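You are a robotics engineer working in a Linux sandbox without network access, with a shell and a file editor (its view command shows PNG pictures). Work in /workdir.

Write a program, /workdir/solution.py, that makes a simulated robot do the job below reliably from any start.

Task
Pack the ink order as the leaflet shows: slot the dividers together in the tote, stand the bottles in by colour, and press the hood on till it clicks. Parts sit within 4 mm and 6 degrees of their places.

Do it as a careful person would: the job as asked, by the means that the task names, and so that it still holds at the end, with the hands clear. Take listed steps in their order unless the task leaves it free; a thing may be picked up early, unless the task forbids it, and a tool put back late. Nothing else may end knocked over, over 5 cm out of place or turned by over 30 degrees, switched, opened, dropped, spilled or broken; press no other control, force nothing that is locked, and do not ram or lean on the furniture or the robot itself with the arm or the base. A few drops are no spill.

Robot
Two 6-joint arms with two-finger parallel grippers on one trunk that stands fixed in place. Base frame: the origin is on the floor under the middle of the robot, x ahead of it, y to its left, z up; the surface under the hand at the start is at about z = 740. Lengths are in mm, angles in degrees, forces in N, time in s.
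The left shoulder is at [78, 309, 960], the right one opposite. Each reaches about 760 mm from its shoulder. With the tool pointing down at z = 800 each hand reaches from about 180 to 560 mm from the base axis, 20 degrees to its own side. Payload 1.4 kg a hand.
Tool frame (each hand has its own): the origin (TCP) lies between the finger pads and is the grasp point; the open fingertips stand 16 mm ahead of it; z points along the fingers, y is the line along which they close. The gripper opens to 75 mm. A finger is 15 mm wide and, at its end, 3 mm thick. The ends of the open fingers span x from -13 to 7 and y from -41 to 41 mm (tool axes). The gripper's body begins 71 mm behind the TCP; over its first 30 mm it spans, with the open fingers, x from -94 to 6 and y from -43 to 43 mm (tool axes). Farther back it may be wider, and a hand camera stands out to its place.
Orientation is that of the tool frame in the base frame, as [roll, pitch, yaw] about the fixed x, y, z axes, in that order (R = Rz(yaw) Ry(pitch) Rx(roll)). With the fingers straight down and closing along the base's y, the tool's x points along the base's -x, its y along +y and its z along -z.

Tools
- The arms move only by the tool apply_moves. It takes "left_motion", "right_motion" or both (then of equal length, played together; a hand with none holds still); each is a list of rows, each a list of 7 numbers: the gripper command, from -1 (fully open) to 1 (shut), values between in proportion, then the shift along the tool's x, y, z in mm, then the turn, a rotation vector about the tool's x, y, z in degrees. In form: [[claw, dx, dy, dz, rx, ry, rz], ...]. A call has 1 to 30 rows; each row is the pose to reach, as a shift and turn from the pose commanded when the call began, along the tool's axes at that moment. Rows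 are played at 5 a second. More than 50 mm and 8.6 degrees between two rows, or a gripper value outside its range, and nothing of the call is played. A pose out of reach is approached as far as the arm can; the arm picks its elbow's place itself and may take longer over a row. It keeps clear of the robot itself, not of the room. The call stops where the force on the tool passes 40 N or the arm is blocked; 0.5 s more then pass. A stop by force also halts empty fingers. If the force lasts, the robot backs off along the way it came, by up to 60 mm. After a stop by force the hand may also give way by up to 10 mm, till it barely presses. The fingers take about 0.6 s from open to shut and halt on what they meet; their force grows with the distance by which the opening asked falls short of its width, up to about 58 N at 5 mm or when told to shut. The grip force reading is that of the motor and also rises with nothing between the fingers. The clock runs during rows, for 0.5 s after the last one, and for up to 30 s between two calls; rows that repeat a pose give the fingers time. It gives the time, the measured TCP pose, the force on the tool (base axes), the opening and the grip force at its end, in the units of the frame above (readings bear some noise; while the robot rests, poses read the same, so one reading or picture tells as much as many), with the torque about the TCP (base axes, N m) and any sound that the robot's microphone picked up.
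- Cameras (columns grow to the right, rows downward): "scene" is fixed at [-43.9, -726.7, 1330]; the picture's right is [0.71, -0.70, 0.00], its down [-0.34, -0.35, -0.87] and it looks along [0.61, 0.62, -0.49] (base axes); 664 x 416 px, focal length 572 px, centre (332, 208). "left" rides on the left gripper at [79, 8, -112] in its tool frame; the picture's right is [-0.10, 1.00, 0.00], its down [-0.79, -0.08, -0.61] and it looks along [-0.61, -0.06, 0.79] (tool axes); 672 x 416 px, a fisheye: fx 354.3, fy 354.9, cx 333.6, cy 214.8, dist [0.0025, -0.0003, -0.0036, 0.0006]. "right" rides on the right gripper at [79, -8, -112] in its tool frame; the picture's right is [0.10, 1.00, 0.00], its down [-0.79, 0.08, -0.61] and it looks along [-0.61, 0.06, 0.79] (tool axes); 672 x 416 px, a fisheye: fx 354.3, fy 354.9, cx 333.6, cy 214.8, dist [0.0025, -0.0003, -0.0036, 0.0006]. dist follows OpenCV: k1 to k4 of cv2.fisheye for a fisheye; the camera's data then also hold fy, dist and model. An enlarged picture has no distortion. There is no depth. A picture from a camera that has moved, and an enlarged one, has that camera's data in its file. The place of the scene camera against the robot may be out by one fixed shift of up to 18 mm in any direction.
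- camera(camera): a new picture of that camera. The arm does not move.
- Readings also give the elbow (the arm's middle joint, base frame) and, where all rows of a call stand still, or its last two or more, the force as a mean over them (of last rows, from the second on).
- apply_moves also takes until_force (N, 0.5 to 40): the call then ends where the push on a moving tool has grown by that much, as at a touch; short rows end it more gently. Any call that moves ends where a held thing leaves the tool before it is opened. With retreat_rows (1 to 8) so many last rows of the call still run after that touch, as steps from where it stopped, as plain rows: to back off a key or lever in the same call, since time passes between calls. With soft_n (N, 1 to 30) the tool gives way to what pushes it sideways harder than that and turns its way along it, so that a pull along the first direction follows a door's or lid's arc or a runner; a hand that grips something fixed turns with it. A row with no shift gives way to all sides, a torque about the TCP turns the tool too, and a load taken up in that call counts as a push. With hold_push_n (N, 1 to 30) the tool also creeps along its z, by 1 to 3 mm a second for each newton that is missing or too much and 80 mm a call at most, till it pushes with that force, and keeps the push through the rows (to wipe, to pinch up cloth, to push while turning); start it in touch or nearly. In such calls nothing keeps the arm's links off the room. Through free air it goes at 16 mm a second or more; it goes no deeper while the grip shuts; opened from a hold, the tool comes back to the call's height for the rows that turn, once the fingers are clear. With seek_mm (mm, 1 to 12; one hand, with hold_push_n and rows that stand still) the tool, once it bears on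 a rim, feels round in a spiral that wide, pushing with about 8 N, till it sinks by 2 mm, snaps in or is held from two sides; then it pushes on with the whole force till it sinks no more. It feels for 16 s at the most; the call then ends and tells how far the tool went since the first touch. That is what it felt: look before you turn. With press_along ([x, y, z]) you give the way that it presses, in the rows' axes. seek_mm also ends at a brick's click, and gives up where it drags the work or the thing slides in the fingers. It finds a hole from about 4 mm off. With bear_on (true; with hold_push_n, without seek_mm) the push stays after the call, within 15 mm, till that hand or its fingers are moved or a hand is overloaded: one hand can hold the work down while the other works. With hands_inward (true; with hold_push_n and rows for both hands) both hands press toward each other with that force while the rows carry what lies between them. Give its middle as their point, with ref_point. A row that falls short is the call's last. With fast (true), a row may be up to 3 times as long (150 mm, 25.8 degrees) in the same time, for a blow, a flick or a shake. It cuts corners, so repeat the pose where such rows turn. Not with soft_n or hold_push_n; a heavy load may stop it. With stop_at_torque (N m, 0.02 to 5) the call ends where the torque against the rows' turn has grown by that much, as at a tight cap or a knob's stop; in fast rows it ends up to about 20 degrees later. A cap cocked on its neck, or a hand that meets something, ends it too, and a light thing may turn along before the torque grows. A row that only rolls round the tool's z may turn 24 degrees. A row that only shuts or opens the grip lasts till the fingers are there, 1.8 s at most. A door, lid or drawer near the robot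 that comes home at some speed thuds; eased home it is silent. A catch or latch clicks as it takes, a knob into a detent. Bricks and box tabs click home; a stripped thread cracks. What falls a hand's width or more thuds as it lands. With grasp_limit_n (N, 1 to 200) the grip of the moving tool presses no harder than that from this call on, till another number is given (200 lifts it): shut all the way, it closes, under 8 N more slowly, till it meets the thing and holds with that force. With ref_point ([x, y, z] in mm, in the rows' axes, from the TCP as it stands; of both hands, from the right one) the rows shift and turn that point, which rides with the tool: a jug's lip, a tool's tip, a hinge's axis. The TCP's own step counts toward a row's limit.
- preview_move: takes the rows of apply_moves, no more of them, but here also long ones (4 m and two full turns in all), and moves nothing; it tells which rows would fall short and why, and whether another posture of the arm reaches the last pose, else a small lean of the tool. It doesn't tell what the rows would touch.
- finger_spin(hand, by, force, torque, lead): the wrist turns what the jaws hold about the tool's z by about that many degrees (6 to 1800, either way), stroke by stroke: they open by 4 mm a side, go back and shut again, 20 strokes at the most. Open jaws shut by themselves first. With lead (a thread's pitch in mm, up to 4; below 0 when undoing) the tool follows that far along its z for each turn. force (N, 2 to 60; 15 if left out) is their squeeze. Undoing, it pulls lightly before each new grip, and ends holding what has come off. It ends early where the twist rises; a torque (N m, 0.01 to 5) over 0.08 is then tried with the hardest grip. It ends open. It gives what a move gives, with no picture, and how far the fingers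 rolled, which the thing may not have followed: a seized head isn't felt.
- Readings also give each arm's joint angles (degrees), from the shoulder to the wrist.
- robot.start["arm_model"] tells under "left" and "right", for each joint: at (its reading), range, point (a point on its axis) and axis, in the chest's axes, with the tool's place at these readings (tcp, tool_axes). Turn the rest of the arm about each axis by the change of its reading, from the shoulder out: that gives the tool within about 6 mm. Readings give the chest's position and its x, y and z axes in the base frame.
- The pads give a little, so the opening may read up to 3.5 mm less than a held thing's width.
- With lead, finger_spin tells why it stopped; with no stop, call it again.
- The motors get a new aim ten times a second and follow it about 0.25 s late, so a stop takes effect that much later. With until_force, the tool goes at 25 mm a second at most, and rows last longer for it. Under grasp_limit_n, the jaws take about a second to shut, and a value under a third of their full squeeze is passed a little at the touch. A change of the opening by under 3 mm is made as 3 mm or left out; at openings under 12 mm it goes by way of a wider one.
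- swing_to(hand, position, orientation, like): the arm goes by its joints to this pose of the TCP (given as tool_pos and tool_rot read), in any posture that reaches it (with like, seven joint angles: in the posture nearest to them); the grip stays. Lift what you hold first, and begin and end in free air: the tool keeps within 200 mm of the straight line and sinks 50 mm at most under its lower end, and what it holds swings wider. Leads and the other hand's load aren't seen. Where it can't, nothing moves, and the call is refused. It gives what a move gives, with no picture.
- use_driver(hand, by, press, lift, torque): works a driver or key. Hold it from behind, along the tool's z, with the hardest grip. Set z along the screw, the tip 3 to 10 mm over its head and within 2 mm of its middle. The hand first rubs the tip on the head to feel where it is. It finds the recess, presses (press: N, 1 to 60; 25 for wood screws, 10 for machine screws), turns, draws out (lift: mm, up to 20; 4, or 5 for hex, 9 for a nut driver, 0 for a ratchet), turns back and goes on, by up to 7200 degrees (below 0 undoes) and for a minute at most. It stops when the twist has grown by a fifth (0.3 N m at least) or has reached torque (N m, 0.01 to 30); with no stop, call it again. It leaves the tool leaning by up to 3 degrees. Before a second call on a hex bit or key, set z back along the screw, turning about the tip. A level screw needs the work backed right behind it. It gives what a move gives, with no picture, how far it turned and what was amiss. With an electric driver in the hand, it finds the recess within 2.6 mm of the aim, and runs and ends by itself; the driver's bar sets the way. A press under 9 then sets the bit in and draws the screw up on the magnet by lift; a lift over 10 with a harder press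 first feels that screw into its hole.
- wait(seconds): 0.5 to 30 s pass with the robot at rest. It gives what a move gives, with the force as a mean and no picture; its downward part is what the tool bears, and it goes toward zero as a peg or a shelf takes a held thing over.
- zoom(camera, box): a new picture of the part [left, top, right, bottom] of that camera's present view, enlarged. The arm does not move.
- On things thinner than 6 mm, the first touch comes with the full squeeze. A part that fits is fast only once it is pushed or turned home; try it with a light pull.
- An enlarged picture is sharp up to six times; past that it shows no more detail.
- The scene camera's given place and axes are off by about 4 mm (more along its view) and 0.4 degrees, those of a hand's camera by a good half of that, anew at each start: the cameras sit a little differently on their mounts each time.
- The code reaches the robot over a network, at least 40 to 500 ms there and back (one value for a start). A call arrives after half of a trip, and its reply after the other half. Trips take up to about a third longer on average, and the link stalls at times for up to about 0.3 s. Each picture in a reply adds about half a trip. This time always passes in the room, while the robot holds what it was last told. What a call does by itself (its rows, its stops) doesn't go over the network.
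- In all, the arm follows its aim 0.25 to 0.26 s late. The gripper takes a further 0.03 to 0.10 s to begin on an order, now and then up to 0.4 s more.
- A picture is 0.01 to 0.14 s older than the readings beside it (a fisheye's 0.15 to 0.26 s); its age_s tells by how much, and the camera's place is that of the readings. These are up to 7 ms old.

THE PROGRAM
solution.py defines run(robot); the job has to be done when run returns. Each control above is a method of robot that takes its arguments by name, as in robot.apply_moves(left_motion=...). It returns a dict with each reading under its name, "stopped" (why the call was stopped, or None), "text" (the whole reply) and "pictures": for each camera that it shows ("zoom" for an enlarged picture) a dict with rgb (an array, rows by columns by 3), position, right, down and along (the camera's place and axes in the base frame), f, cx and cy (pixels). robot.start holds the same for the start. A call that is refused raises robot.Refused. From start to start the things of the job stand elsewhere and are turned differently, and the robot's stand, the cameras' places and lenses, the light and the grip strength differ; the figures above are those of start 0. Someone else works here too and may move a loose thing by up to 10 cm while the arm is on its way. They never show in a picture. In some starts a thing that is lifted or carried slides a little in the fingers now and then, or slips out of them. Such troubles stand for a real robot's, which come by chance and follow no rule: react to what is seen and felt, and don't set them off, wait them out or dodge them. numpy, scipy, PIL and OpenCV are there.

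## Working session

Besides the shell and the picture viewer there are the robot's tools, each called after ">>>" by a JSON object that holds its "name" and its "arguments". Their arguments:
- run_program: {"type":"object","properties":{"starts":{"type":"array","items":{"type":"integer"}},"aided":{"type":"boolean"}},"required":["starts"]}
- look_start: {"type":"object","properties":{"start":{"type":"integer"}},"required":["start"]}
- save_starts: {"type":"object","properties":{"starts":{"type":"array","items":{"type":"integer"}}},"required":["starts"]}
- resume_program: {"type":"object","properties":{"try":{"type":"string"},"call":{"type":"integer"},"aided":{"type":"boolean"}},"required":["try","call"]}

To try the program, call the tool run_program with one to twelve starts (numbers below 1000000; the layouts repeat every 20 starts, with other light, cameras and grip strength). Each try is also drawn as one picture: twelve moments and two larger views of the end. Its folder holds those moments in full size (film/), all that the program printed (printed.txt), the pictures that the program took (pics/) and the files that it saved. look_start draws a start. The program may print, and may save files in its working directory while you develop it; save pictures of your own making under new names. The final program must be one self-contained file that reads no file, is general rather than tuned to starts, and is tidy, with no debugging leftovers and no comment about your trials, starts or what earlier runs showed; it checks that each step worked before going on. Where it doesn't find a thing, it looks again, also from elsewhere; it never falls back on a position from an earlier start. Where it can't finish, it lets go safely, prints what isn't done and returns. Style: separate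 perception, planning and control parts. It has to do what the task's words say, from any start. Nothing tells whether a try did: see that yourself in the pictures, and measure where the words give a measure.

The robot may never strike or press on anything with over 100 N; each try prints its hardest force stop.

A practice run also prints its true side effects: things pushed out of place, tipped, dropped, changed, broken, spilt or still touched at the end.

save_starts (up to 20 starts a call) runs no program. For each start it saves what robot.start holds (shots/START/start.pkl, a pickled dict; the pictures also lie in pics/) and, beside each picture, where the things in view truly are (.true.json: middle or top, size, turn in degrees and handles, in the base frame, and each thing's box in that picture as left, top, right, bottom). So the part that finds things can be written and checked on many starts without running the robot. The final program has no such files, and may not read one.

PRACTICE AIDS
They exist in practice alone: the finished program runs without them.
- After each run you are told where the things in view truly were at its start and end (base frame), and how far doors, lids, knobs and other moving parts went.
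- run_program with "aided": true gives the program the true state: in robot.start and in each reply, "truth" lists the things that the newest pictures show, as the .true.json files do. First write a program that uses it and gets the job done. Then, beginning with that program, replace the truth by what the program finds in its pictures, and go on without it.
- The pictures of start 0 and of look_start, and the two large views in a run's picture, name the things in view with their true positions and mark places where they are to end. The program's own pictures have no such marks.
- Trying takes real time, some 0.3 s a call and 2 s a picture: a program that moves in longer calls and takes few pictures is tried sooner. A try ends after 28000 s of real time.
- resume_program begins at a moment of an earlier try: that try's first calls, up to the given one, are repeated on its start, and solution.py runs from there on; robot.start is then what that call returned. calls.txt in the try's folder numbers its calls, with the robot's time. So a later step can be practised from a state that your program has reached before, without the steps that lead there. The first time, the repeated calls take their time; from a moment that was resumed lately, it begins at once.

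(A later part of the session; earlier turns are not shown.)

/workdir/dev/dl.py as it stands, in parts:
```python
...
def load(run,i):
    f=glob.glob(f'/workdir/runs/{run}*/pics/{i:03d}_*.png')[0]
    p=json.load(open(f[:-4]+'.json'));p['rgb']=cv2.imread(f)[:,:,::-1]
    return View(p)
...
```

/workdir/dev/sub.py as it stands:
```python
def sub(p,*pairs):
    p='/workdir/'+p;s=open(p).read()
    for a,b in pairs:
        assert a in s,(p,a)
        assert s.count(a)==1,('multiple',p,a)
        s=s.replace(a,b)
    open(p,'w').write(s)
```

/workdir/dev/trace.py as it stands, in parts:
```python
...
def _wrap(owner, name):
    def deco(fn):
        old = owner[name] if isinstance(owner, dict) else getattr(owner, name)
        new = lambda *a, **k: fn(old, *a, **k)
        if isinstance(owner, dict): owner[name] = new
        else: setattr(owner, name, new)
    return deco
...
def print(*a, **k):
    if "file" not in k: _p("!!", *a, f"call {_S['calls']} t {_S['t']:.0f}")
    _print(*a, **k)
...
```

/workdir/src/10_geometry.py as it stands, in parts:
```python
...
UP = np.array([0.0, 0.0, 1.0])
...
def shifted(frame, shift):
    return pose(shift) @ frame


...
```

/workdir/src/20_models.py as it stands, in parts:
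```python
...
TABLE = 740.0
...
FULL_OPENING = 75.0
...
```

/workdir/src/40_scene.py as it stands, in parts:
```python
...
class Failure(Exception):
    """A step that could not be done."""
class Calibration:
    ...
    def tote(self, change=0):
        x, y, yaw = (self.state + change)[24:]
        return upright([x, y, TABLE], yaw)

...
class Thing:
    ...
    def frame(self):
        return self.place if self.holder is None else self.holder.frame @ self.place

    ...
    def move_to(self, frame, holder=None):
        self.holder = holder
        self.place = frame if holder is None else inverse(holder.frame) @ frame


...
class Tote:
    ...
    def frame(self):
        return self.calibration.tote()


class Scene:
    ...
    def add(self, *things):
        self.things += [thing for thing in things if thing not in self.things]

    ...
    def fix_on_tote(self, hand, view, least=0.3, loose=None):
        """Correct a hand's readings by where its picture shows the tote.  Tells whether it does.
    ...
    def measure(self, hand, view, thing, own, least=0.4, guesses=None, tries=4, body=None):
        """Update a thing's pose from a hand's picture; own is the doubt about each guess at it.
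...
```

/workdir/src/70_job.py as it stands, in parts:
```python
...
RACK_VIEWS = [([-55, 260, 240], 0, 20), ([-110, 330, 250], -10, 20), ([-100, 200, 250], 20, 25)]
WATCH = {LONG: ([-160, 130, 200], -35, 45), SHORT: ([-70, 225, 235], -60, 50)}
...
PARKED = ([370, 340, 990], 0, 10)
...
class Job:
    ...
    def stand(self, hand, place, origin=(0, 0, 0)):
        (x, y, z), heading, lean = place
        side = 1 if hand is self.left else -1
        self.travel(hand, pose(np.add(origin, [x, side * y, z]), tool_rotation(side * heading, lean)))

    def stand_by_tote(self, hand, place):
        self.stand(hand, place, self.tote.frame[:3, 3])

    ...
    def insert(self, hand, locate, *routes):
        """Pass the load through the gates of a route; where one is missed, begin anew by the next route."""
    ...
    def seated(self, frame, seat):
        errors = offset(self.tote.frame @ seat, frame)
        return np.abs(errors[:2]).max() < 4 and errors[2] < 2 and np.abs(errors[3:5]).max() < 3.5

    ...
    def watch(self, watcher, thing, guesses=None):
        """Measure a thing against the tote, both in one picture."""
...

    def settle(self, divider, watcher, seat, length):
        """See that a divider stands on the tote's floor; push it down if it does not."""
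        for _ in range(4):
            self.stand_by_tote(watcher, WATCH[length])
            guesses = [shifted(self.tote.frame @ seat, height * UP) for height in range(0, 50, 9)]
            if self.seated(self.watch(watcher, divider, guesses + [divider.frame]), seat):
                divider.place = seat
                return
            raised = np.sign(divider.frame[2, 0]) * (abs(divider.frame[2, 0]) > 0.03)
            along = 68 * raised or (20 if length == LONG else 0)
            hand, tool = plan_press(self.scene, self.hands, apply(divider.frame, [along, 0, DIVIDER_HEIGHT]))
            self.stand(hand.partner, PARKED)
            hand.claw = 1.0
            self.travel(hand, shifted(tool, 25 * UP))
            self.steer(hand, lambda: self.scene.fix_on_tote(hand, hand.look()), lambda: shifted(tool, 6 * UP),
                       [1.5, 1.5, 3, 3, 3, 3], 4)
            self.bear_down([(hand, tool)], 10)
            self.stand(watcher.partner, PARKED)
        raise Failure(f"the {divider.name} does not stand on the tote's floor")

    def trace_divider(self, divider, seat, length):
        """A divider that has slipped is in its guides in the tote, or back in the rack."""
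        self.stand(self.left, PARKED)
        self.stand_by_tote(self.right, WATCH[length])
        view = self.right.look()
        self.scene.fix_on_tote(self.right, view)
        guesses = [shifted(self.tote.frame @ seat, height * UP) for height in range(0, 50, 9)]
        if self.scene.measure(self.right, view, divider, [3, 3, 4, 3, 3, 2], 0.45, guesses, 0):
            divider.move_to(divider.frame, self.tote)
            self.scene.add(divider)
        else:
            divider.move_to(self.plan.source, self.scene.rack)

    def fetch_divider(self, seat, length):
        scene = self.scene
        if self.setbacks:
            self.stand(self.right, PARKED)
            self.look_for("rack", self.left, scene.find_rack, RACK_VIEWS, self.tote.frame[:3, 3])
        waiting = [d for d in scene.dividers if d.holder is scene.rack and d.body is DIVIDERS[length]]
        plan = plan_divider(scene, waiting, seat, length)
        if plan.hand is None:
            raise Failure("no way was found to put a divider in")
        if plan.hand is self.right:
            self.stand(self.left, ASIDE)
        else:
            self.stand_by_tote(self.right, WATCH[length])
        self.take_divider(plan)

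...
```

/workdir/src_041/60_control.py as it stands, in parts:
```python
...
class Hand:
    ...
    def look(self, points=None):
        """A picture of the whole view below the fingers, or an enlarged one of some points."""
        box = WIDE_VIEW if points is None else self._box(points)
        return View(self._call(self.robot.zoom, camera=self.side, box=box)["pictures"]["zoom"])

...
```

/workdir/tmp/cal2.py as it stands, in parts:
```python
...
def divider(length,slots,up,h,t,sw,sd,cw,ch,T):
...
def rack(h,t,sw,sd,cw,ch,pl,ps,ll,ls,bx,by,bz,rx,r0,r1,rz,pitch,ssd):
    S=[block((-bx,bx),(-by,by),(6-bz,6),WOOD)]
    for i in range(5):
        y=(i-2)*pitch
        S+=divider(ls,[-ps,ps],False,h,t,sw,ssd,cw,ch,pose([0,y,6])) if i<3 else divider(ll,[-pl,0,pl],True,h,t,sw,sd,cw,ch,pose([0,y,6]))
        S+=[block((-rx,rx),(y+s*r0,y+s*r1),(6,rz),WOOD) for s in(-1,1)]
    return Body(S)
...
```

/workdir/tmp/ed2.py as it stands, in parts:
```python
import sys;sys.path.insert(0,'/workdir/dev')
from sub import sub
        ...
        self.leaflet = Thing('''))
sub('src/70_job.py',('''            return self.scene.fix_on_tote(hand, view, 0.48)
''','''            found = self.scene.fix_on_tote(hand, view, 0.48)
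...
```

```bash
cd /workdir && ls runs/042_start280/pics | sed -n 60,90p | tr '\n' ' '; sed -n 112,140p runs/042_start280/calls.txt | cut -c1-150; head -8 runs/042_start280/printed.txt; cat tmp/mont.py
```

```text
068_zoom.png 070_zoom.json 070_zoom.png 073_zoom.json 073_zoom.png 076_zoom.json 076_zoom.png 081_zoom.json 081_zoom.png 083_zoom.json 083_zoom.png 084_zoom.json 084_zoom.png 086_zoom.json 086_zoom.png 091_zoom.json 091_zoom.png 092_zoom.json 092_zoom.png 095_zoom.json 095_zoom.png 097_zoom.json 097_zoom.png 1001_zoom.json 1001_zoom.png 1004_zoom.json 1004_zoom.png 1006_zoom.json 1006_zoom.png 1008_zoom.json 1008_zoom.png 112 204.4 s apply_moves
113 204.5 s zoom
114 205.0 s zoom
115 208.0 s apply_moves
116 208.1 s zoom
117 209.7 s apply_moves
118 211.3 s apply_moves
119 212.9 s apply_moves
120 213.7 s swing_to
121 218.3 s apply_moves
122 219.1 s swing_to
123 219.2 s zoom
124 220.2 s zoom
125 226.7 s apply_moves
126 232.2 s apply_moves
127 232.2 s zoom
128 234.4 s apply_moves
129 234.5 s zoom
130 236.8 s apply_moves
131 239.1 s apply_moves
132 241.3 s apply_moves
133 243.5 s apply_moves
134 245.5 s apply_moves
135 250.9 s apply_moves
136 256.4 s apply_moves
137 256.5 s zoom
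138 263.1 s apply_moves
139 268.7 s apply_moves
140 268.8 s zoom
Setback with divider 5: the short divider slipped out of the fingers.
Setback with divider 5: the short divider does not stand on the tote's floor.
Setback with divider 5: the short divider does not stand on the tote's floor.
Setback with divider 5: the short divider does not stand on the tote's floor.
Setback with divider 5: the short divider does not stand on the tote's floor.
Setback with divider 5: the short divider does not stand on the tote's floor.
Setback with divider 5: the short divider does not stand on the tote's floor.
Setback with divider 5: the short divider does not stand on the tote's floor.
import glob,cv2,numpy as np,sys
d=sys.argv[1];a,b=int(sys.argv[2]),int(sys.argv[3]);st=int(sys.argv[4]) if len(sys.argv)>4 else 1
calls=[l.split() for l in open(d+'/calls.txt')]
z=[int(c[0]) for c in calls if c[-1]=='zoom']
files=sorted(glob.glob(d+'/pics/*_zoom.png'),key=lambda f:int(f.split('/')[-1].split('_')[0]))
sel=[(c,f) for c,f in zip(z,files) if a<=c<=b][::st]
ims=[]
for c,f in sel:
    im=cv2.resize(cv2.imread(f),(300,236))
    cv2.putText(im,str(c),(3,20),0,.7,(0,255,255),2);ims.append(im)
while len(ims)%6: ims.append(ims[0]*0)
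cv2.imwrite('tmp/m.png',np.vstack([np.hstack(ims[i:i+6]) for i in range(0,len(ims),6)]))
```

```bash
cd /workdir && python - <<'E'
import cv2,numpy as np
ims=[cv2.imread(f'runs/042_start280/pics/{i:03d}_zoom.png') for i in (116,123,124,127,129,137)]
ims=[cv2.resize(i,(500,500)) for i in ims]
cv2.imwrite('tmp/m.png',np.vstack([np.hstack(ims[:3]),np.hstack(ims[3:])]))
E
```

```text
[ WARN:0@0.009] global loadsave.cpp:275 findDecoder imread_('runs/042_start280/pics/116_zoom.png'): can't open/read file: check file path/integrity
[ WARN:0@0.025] global loadsave.cpp:275 findDecoder imread_('runs/042_start280/pics/124_zoom.png'): can't open/read file: check file path/integrity
[ WARN:0@0.025] global loadsave.cpp:275 findDecoder imread_('runs/042_start280/pics/127_zoom.png'): can't open/read file: check file path/integrity
[ WARN:0@0.025] global loadsave.cpp:275 findDecoder imread_('runs/042_start280/pics/129_zoom.png'): can't open/read file: check file path/integrity
Traceback (most recent call last):
  File "<stdin>", line 3, in <module>
cv2.error: OpenCV(4.12.0) /io/opencv/modules/imgproc/src/resize.cpp:4208: error: (-215:Assertion failed) !ssize.empty() in function 'resize'
```

```bash
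cd /workdir && python tmp/mont.py runs/042_start280 108 165
```

```text
(no output)
```

View /workdir/tmp/m.png

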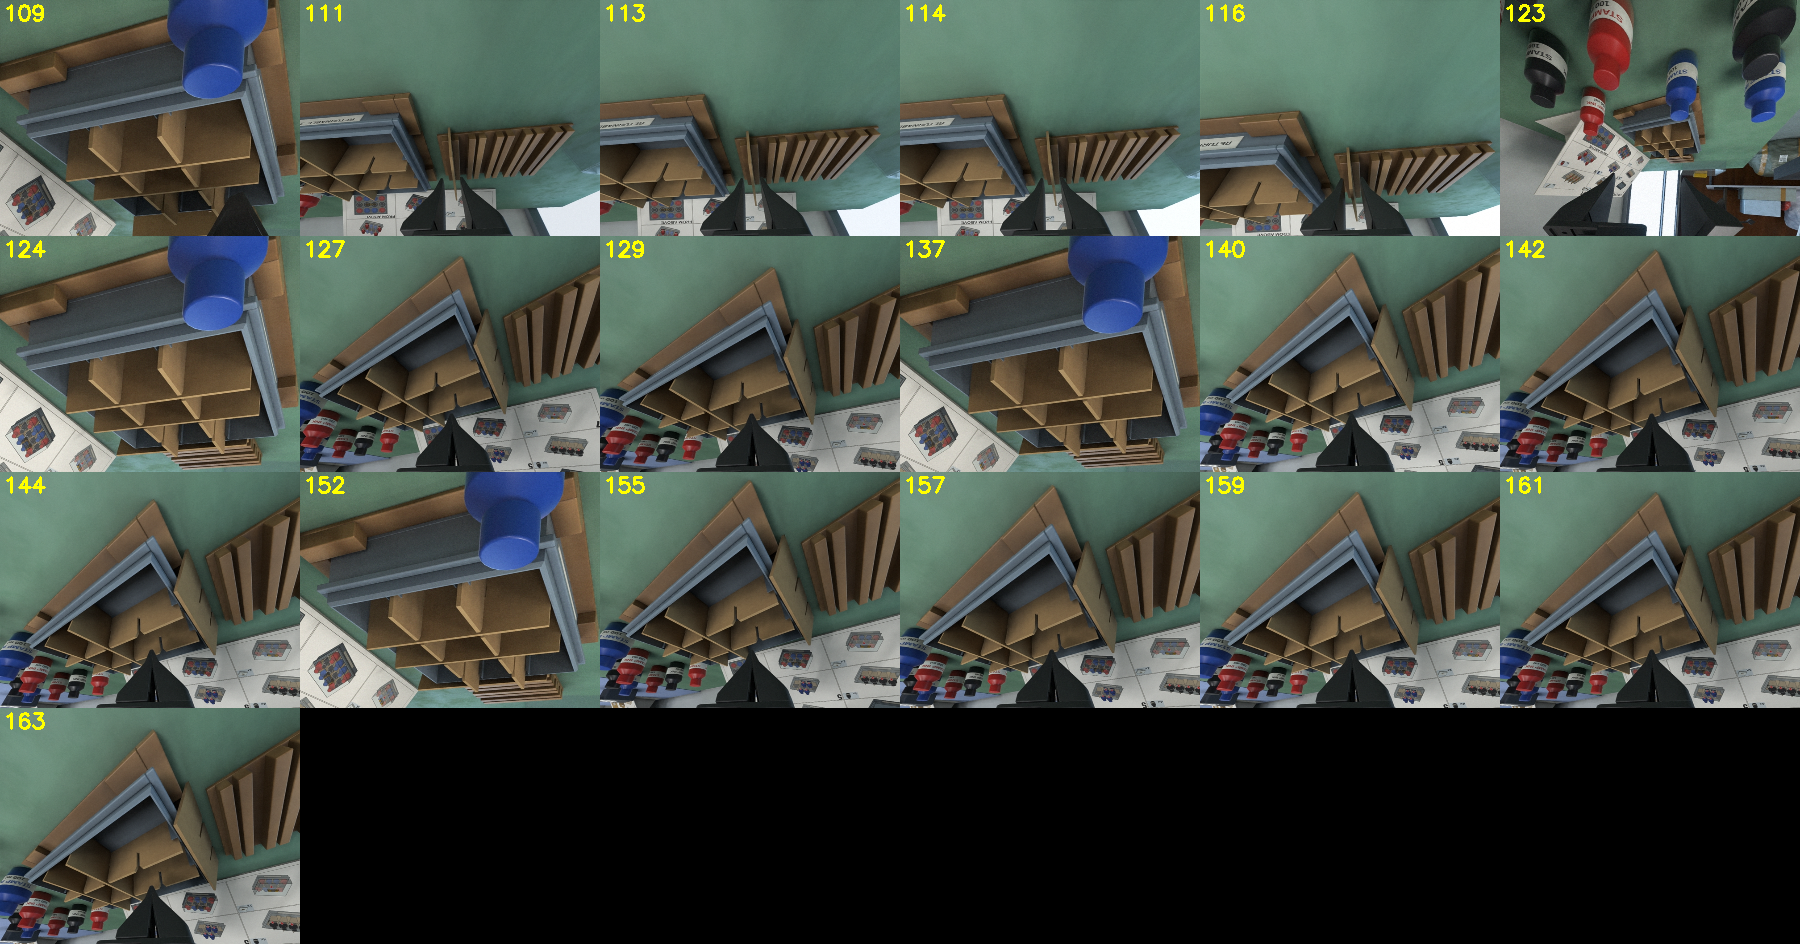

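```bash
cd /workdir && for r in $(ls runs | cut -d_ -f1 | sort -u); do n=$(ls -d runs/${r}_* | wc -l); s=$(cat runs/${r}_*/printed.txt 2>/dev/null | grep -o "the [a-z ]* slipped" | sed 's/the //;s/ slipped//;s/black //;s/blue //;s/red //' | sort | uniq -c | tr -s ' ' | tr '\n' ';'); i=$(cat runs/${r}_*/log.txt 2>/dev/null | grep -c "!! inject"); [ -n "$s" ] && echo "$r n=$n inj=$i $s"; done
```

```text
024 n=12 inj=0  7 bottle;
025 n=6 inj=0  1 bottle;
026 n=12 inj=0  2 bottle; 1 hood;
027 n=12 inj=0  8 bottle; 2 hood;
028 n=12 inj=0  7 bottle;
030 n=12 inj=0  12 bottle; 1 hood;
032 n=12 inj=0  5 bottle;
033 n=12 inj=70  55 bottle; 4 hood;
034 n=10 inj=43  43 bottle; 6 hood;
036 n=12 inj=0  8 bottle;
037 n=8 inj=0  5 bottle;
038 n=12 inj=0  9 bottle;
040 n=12 inj=0  6 bottle; 1 hood;
041 n=12 inj=0  1 bottle;
042 n=12 inj=0  6 bottle; 1 short divider;
```

```bash
cd /workdir && for r in runs/043_* runs/044_* runs/045_*; do echo "== $r"; ls $r; head -c 1500 $r/printed.txt; tail -4 $r/calls.txt; done
```

```text
== runs/043_*
== runs/044_start280
calls.txt
film
film.png
pics
printed.txt
solution.py
t: 211.3
left_tool_pos: [502.6, 148.5, 840.5]
left_tool_rot: [179.7, 20.3, 179.9]
left_wrist_force: [-1.6, 0.8, -1.4]
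left_moment: [-0.01, -0.03, -0.01]
left_grip_width: 2.1
left_grasp_force: 58.1
left_joint angles: [19.7, 39.9, 0.0, 82.6, 38.4, 97.0, 18.5]
left_elbow: [238.0, 235.9, 1163.1]
right_tool_pos: [468.0, -239.0, 983.1]
right_tool_rot: [177.7, 51.9, -122.7]
right_wrist_force: [-0.5, 0.9, 0.2]
right_moment: [0.02, 0.01, -0.03]
right_grip_width: 74.9
right_grasp_force: 0.1
right_joint angles: [-4.7, 11.7, 0.0, 99.6, 40.3, 44.5, -51.1]
right_elbow: [133.2, -306.0, 1218.1]
left joints allow a turn about the tool's z of: [140.0, -100.0]
chest position: [0.0, -0.0, 959.9]
chest axes: [[1.0, 0.0, 0.0], [0.0, 1.0, 0.0], [0.0, 0.0, 1.0]]
{'name': 'short divider', 'centre': [561.0, 148.0, 816.0], 'size': [147.0, 3.0, 72.0], 'yaw': 1.0, 'tilt': 0, 'foot_top_z': [779.0, 852.0]}
{'name': 'short divider', 'centre': [535.0, -8.0, 784.0], 'size': [147.0, 3.0, 72.0], 'yaw': 0.0, 'tilt': 0, 'foot_top_z': [748.0, 820.0]}
{'name': 'short divider', 'centre': [534.0, -59.0, 784.0], 'size': [147.0, 3.0, 72.0], 'yaw': 0.0, 'tilt': 0, 'foot_top_z': [748.0, 820.0]}
{'name': 'long divider', 'centre': [509.0, -8.0, 784.0], 'size': [197.0, 3.0, 72.0], 'yaw': -90.0, 'tilt': 0, 'foot_top_z': [748.0, 820.0]}
{'name': 'long divider', 'centre': [559.0, -9.0, 784.0], 'size': [197.0, 3.0, 72.0], 'yaw': -90.0, 'tilt': 0, 'foot_top_z': [748.0, 820.0]}
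{'name': 'short divider', 'centre': [561.0, 148.0, 8117 209.7 s apply_moves
118 211.3 s apply_moves
119 211.4 s camera
120 211.5 s camera
== runs/045_start280
calls.txt
film
film.png
pics
printed.txt
solution.py
t: 213.9
left_tool_pos: [473.2, 43.4, 891.4]
left_tool_rot: [179.5, 26.3, 178.8]
left_wrist_force: [-1.6, 1.6, -1.0]
left_moment: [0.0, -0.01, -0.02]
left_grip_width: 2.1
left_grasp_force: 58.1
left_joint angles: [34.2, 37.6, 0.0, 75.4, 44.8, 104.4, 30.3]
left_elbow: [210.0, 197.9, 1169.1]
right_tool_pos: [468.0, -239.0, 983.1]
right_tool_rot: [177.7, 51.9, -122.7]
right_wrist_force: [-0.5, 0.9, 0.2]
right_moment: [0.02, 0.01, -0.02]
right_grip_width: 74.9
right_grasp_force: 0.1
right_joint angles: [-4.7, 11.8, 0.0, 99.6, 40.3, 44.5, -51.1]
right_elbow: [134.2, -306.0, 1218.1]
left joints allow a turn about the tool's z of: [150.0, -80.0]
chest position: [0.0, -0.0, 959.9]
chest axes: [[1.0, 0.0, 0.0], [0.0, 1.0, 0.0], [0.0, 0.0, 1.0]]
{'name': 'short divider', 'centre': [535.0, 43.0, 873.0], 'size': [147.0, 3.0, 72.0], 'yaw': 0.0, 'tilt': 6, 'foot_top_z': [830.0, 916.0]}
{'name': 'short divider', 'centre': [535.0, -8.0, 784.0], 'size': [147.0, 3.0, 72.0], 'yaw': 0.0, 'tilt': 0, 'foot_top_z': [748.0, 820.0]}
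{'name': 'short divider', 'centre': [534.0, -59.0, 784.0], 'size': [147.0, 3.0, 72.0], 'yaw': 0.0, 'tilt': 0, 'foot_top_z': [748.0, 820.0]}
{'name': 'long divider', 'centre': [509.0, -8.0, 784.0], 'size': [197.0, 3.0, 72.0], 'yaw': -90.0, 'tilt': 0, 'foot_top_z': [748.0, 820.0]}
{'name': 'long divider', 'centre': [559.0, -9.0, 784.0], 'size': [197.0, 3.0, 72.0], 'yaw': -90.0, 'tilt': 0, 'foot_top_z': [748.0, 820.0]}
{'name': 'short divider', 'centre': [535.0, 43.0, 873.0]118 211.3 s apply_moves
119 213.9 s apply_moves
120 214.0 s camera
121 214.2 s camerals: cannot access 'runs/043_*': No such file or directory
head: cannot open 'runs/043_*/printed.txt' for reading: No such file or directory
tail: cannot open 'runs/043_*/calls.txt' for reading: No such file or directory
```

```bash
cd /workdir && cat > tmp/ed3.py <<'E'
s=open('/workdir/src/70_job.py').read()
a=s.index('    def trace_divider(');b=s.index('    def fetch_divider(')
s=s[:a]+'''    def trace_divider(self, divider, seat, length):
        """Look for a divider that has slipped: in its guides, where both hands must see it, and in the rack."""
        def seen(hand, place, guesses):
            self.stand(hand.partner, PARKED)
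            self.stand_by_tote(hand, place)
            view = hand.look()
            self.scene.fix_on_tote(hand, view)
            return self.scene.measure(hand, view, divider, [3, 3, 4, 3, 3, 2], 0.45, guesses, 0)

        if all(seen(hand, WATCH[length], self.in_guides(seat)) for hand in self.hands):
            divider.move_to(divider.frame, self.tote)
        elif seen(self.left, RACK_VIEWS[self.setbacks % len(RACK_VIEWS)], [self.plan.source]):
            divider.move_to(self.plan.source, self.scene.rack)
        else:
            raise Failure(f"the {divider.name} is neither in its guides nor in the rack")
        self.scene.add(divider)

'''+s[b:]
open('/workdir/src/70_job.py','w').write(s)
import sys;sys.path.insert(0,'/workdir/dev')
from sub import sub
sub('src/70_job.py',('''            guesses = [shifted(self.tote.frame @ seat, height * UP) for height in range(0, 50, 9)]
            if self.seated(self.watch(watcher, divider, guesses + [divider.frame]), seat):
''','''            if self.seated(self.watch(watcher, divider, self.in_guides(seat) + [divider.frame]), seat):
'''),('''    def settle(self''','''    def in_guides(self, seat):
        """The poses in which a divider may stand or stick over its seat."""
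        return [shifted(self.tote.frame @ seat, height * UP) for height in range(0, 50, 9)]

    def settle(self'''))
E
python tmp/ed3.py
cat > dev/injdiv.py <<'E'

# ---- dev: let one divider fall ----
_INJ = dict(rng=None, which=None, when=None, n=0)
ATTEMPTS = 5
@_wrap(Job, "steps")
def _(old, self):
    return old(self)[:6]
@_wrap(Job, "grasp")
def _(old, self, plan):
    r = old(self, plan)
    if _INJ["rng"] is None:
        _INJ["rng"] = np.random.default_rng(int(abs(plan.hand.robot.start["left_tool_pos"][0] * 977 + plan.hand.robot.start["right_wrist_force"][0] * 1e4)) % 100000)
        _INJ["which"] = int(_INJ["rng"].integers(0, 5))
    if _INJ["n"] == _INJ["which"]:
        _INJ["when"] = int(_INJ["rng"].choice([0, 1, 1, 1, 1, 2, 3, 4]))
    _INJ["n"] += 1
    return r
@_wrap(Hand, "_call")
def _(old, self, control, **k):
    key = f"{self.side}_motion"
    if key in k and self.load is not None and _INJ["when"] is not None:
        if _INJ["when"] == 0:
            rows = [list(r) for r in k[key]]; n = len(rows)
            i = int(_INJ["rng"].integers(1, max(2, n - 1)))
            for r in rows[i:i + 3]: r[0] = 1 - 2 * 14 / FULL_OPENING
            _INJ["when"] = None
            print("inject", _INJ["which"], self.load.name, "row", i, "of", n, "z", round(self.load.frame[2, 3] - TABLE))
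            old(self, control, **{key: rows})
            return old(self, control, **{key: [[1, 0, 0, 0, 0, 0, 0]] * 4})
        _INJ["when"] -= 1
    return old(self, control, **k)
E
./mk.sh dev/trace.py dev/injdiv.py
```

```text
2590 solution.py
```

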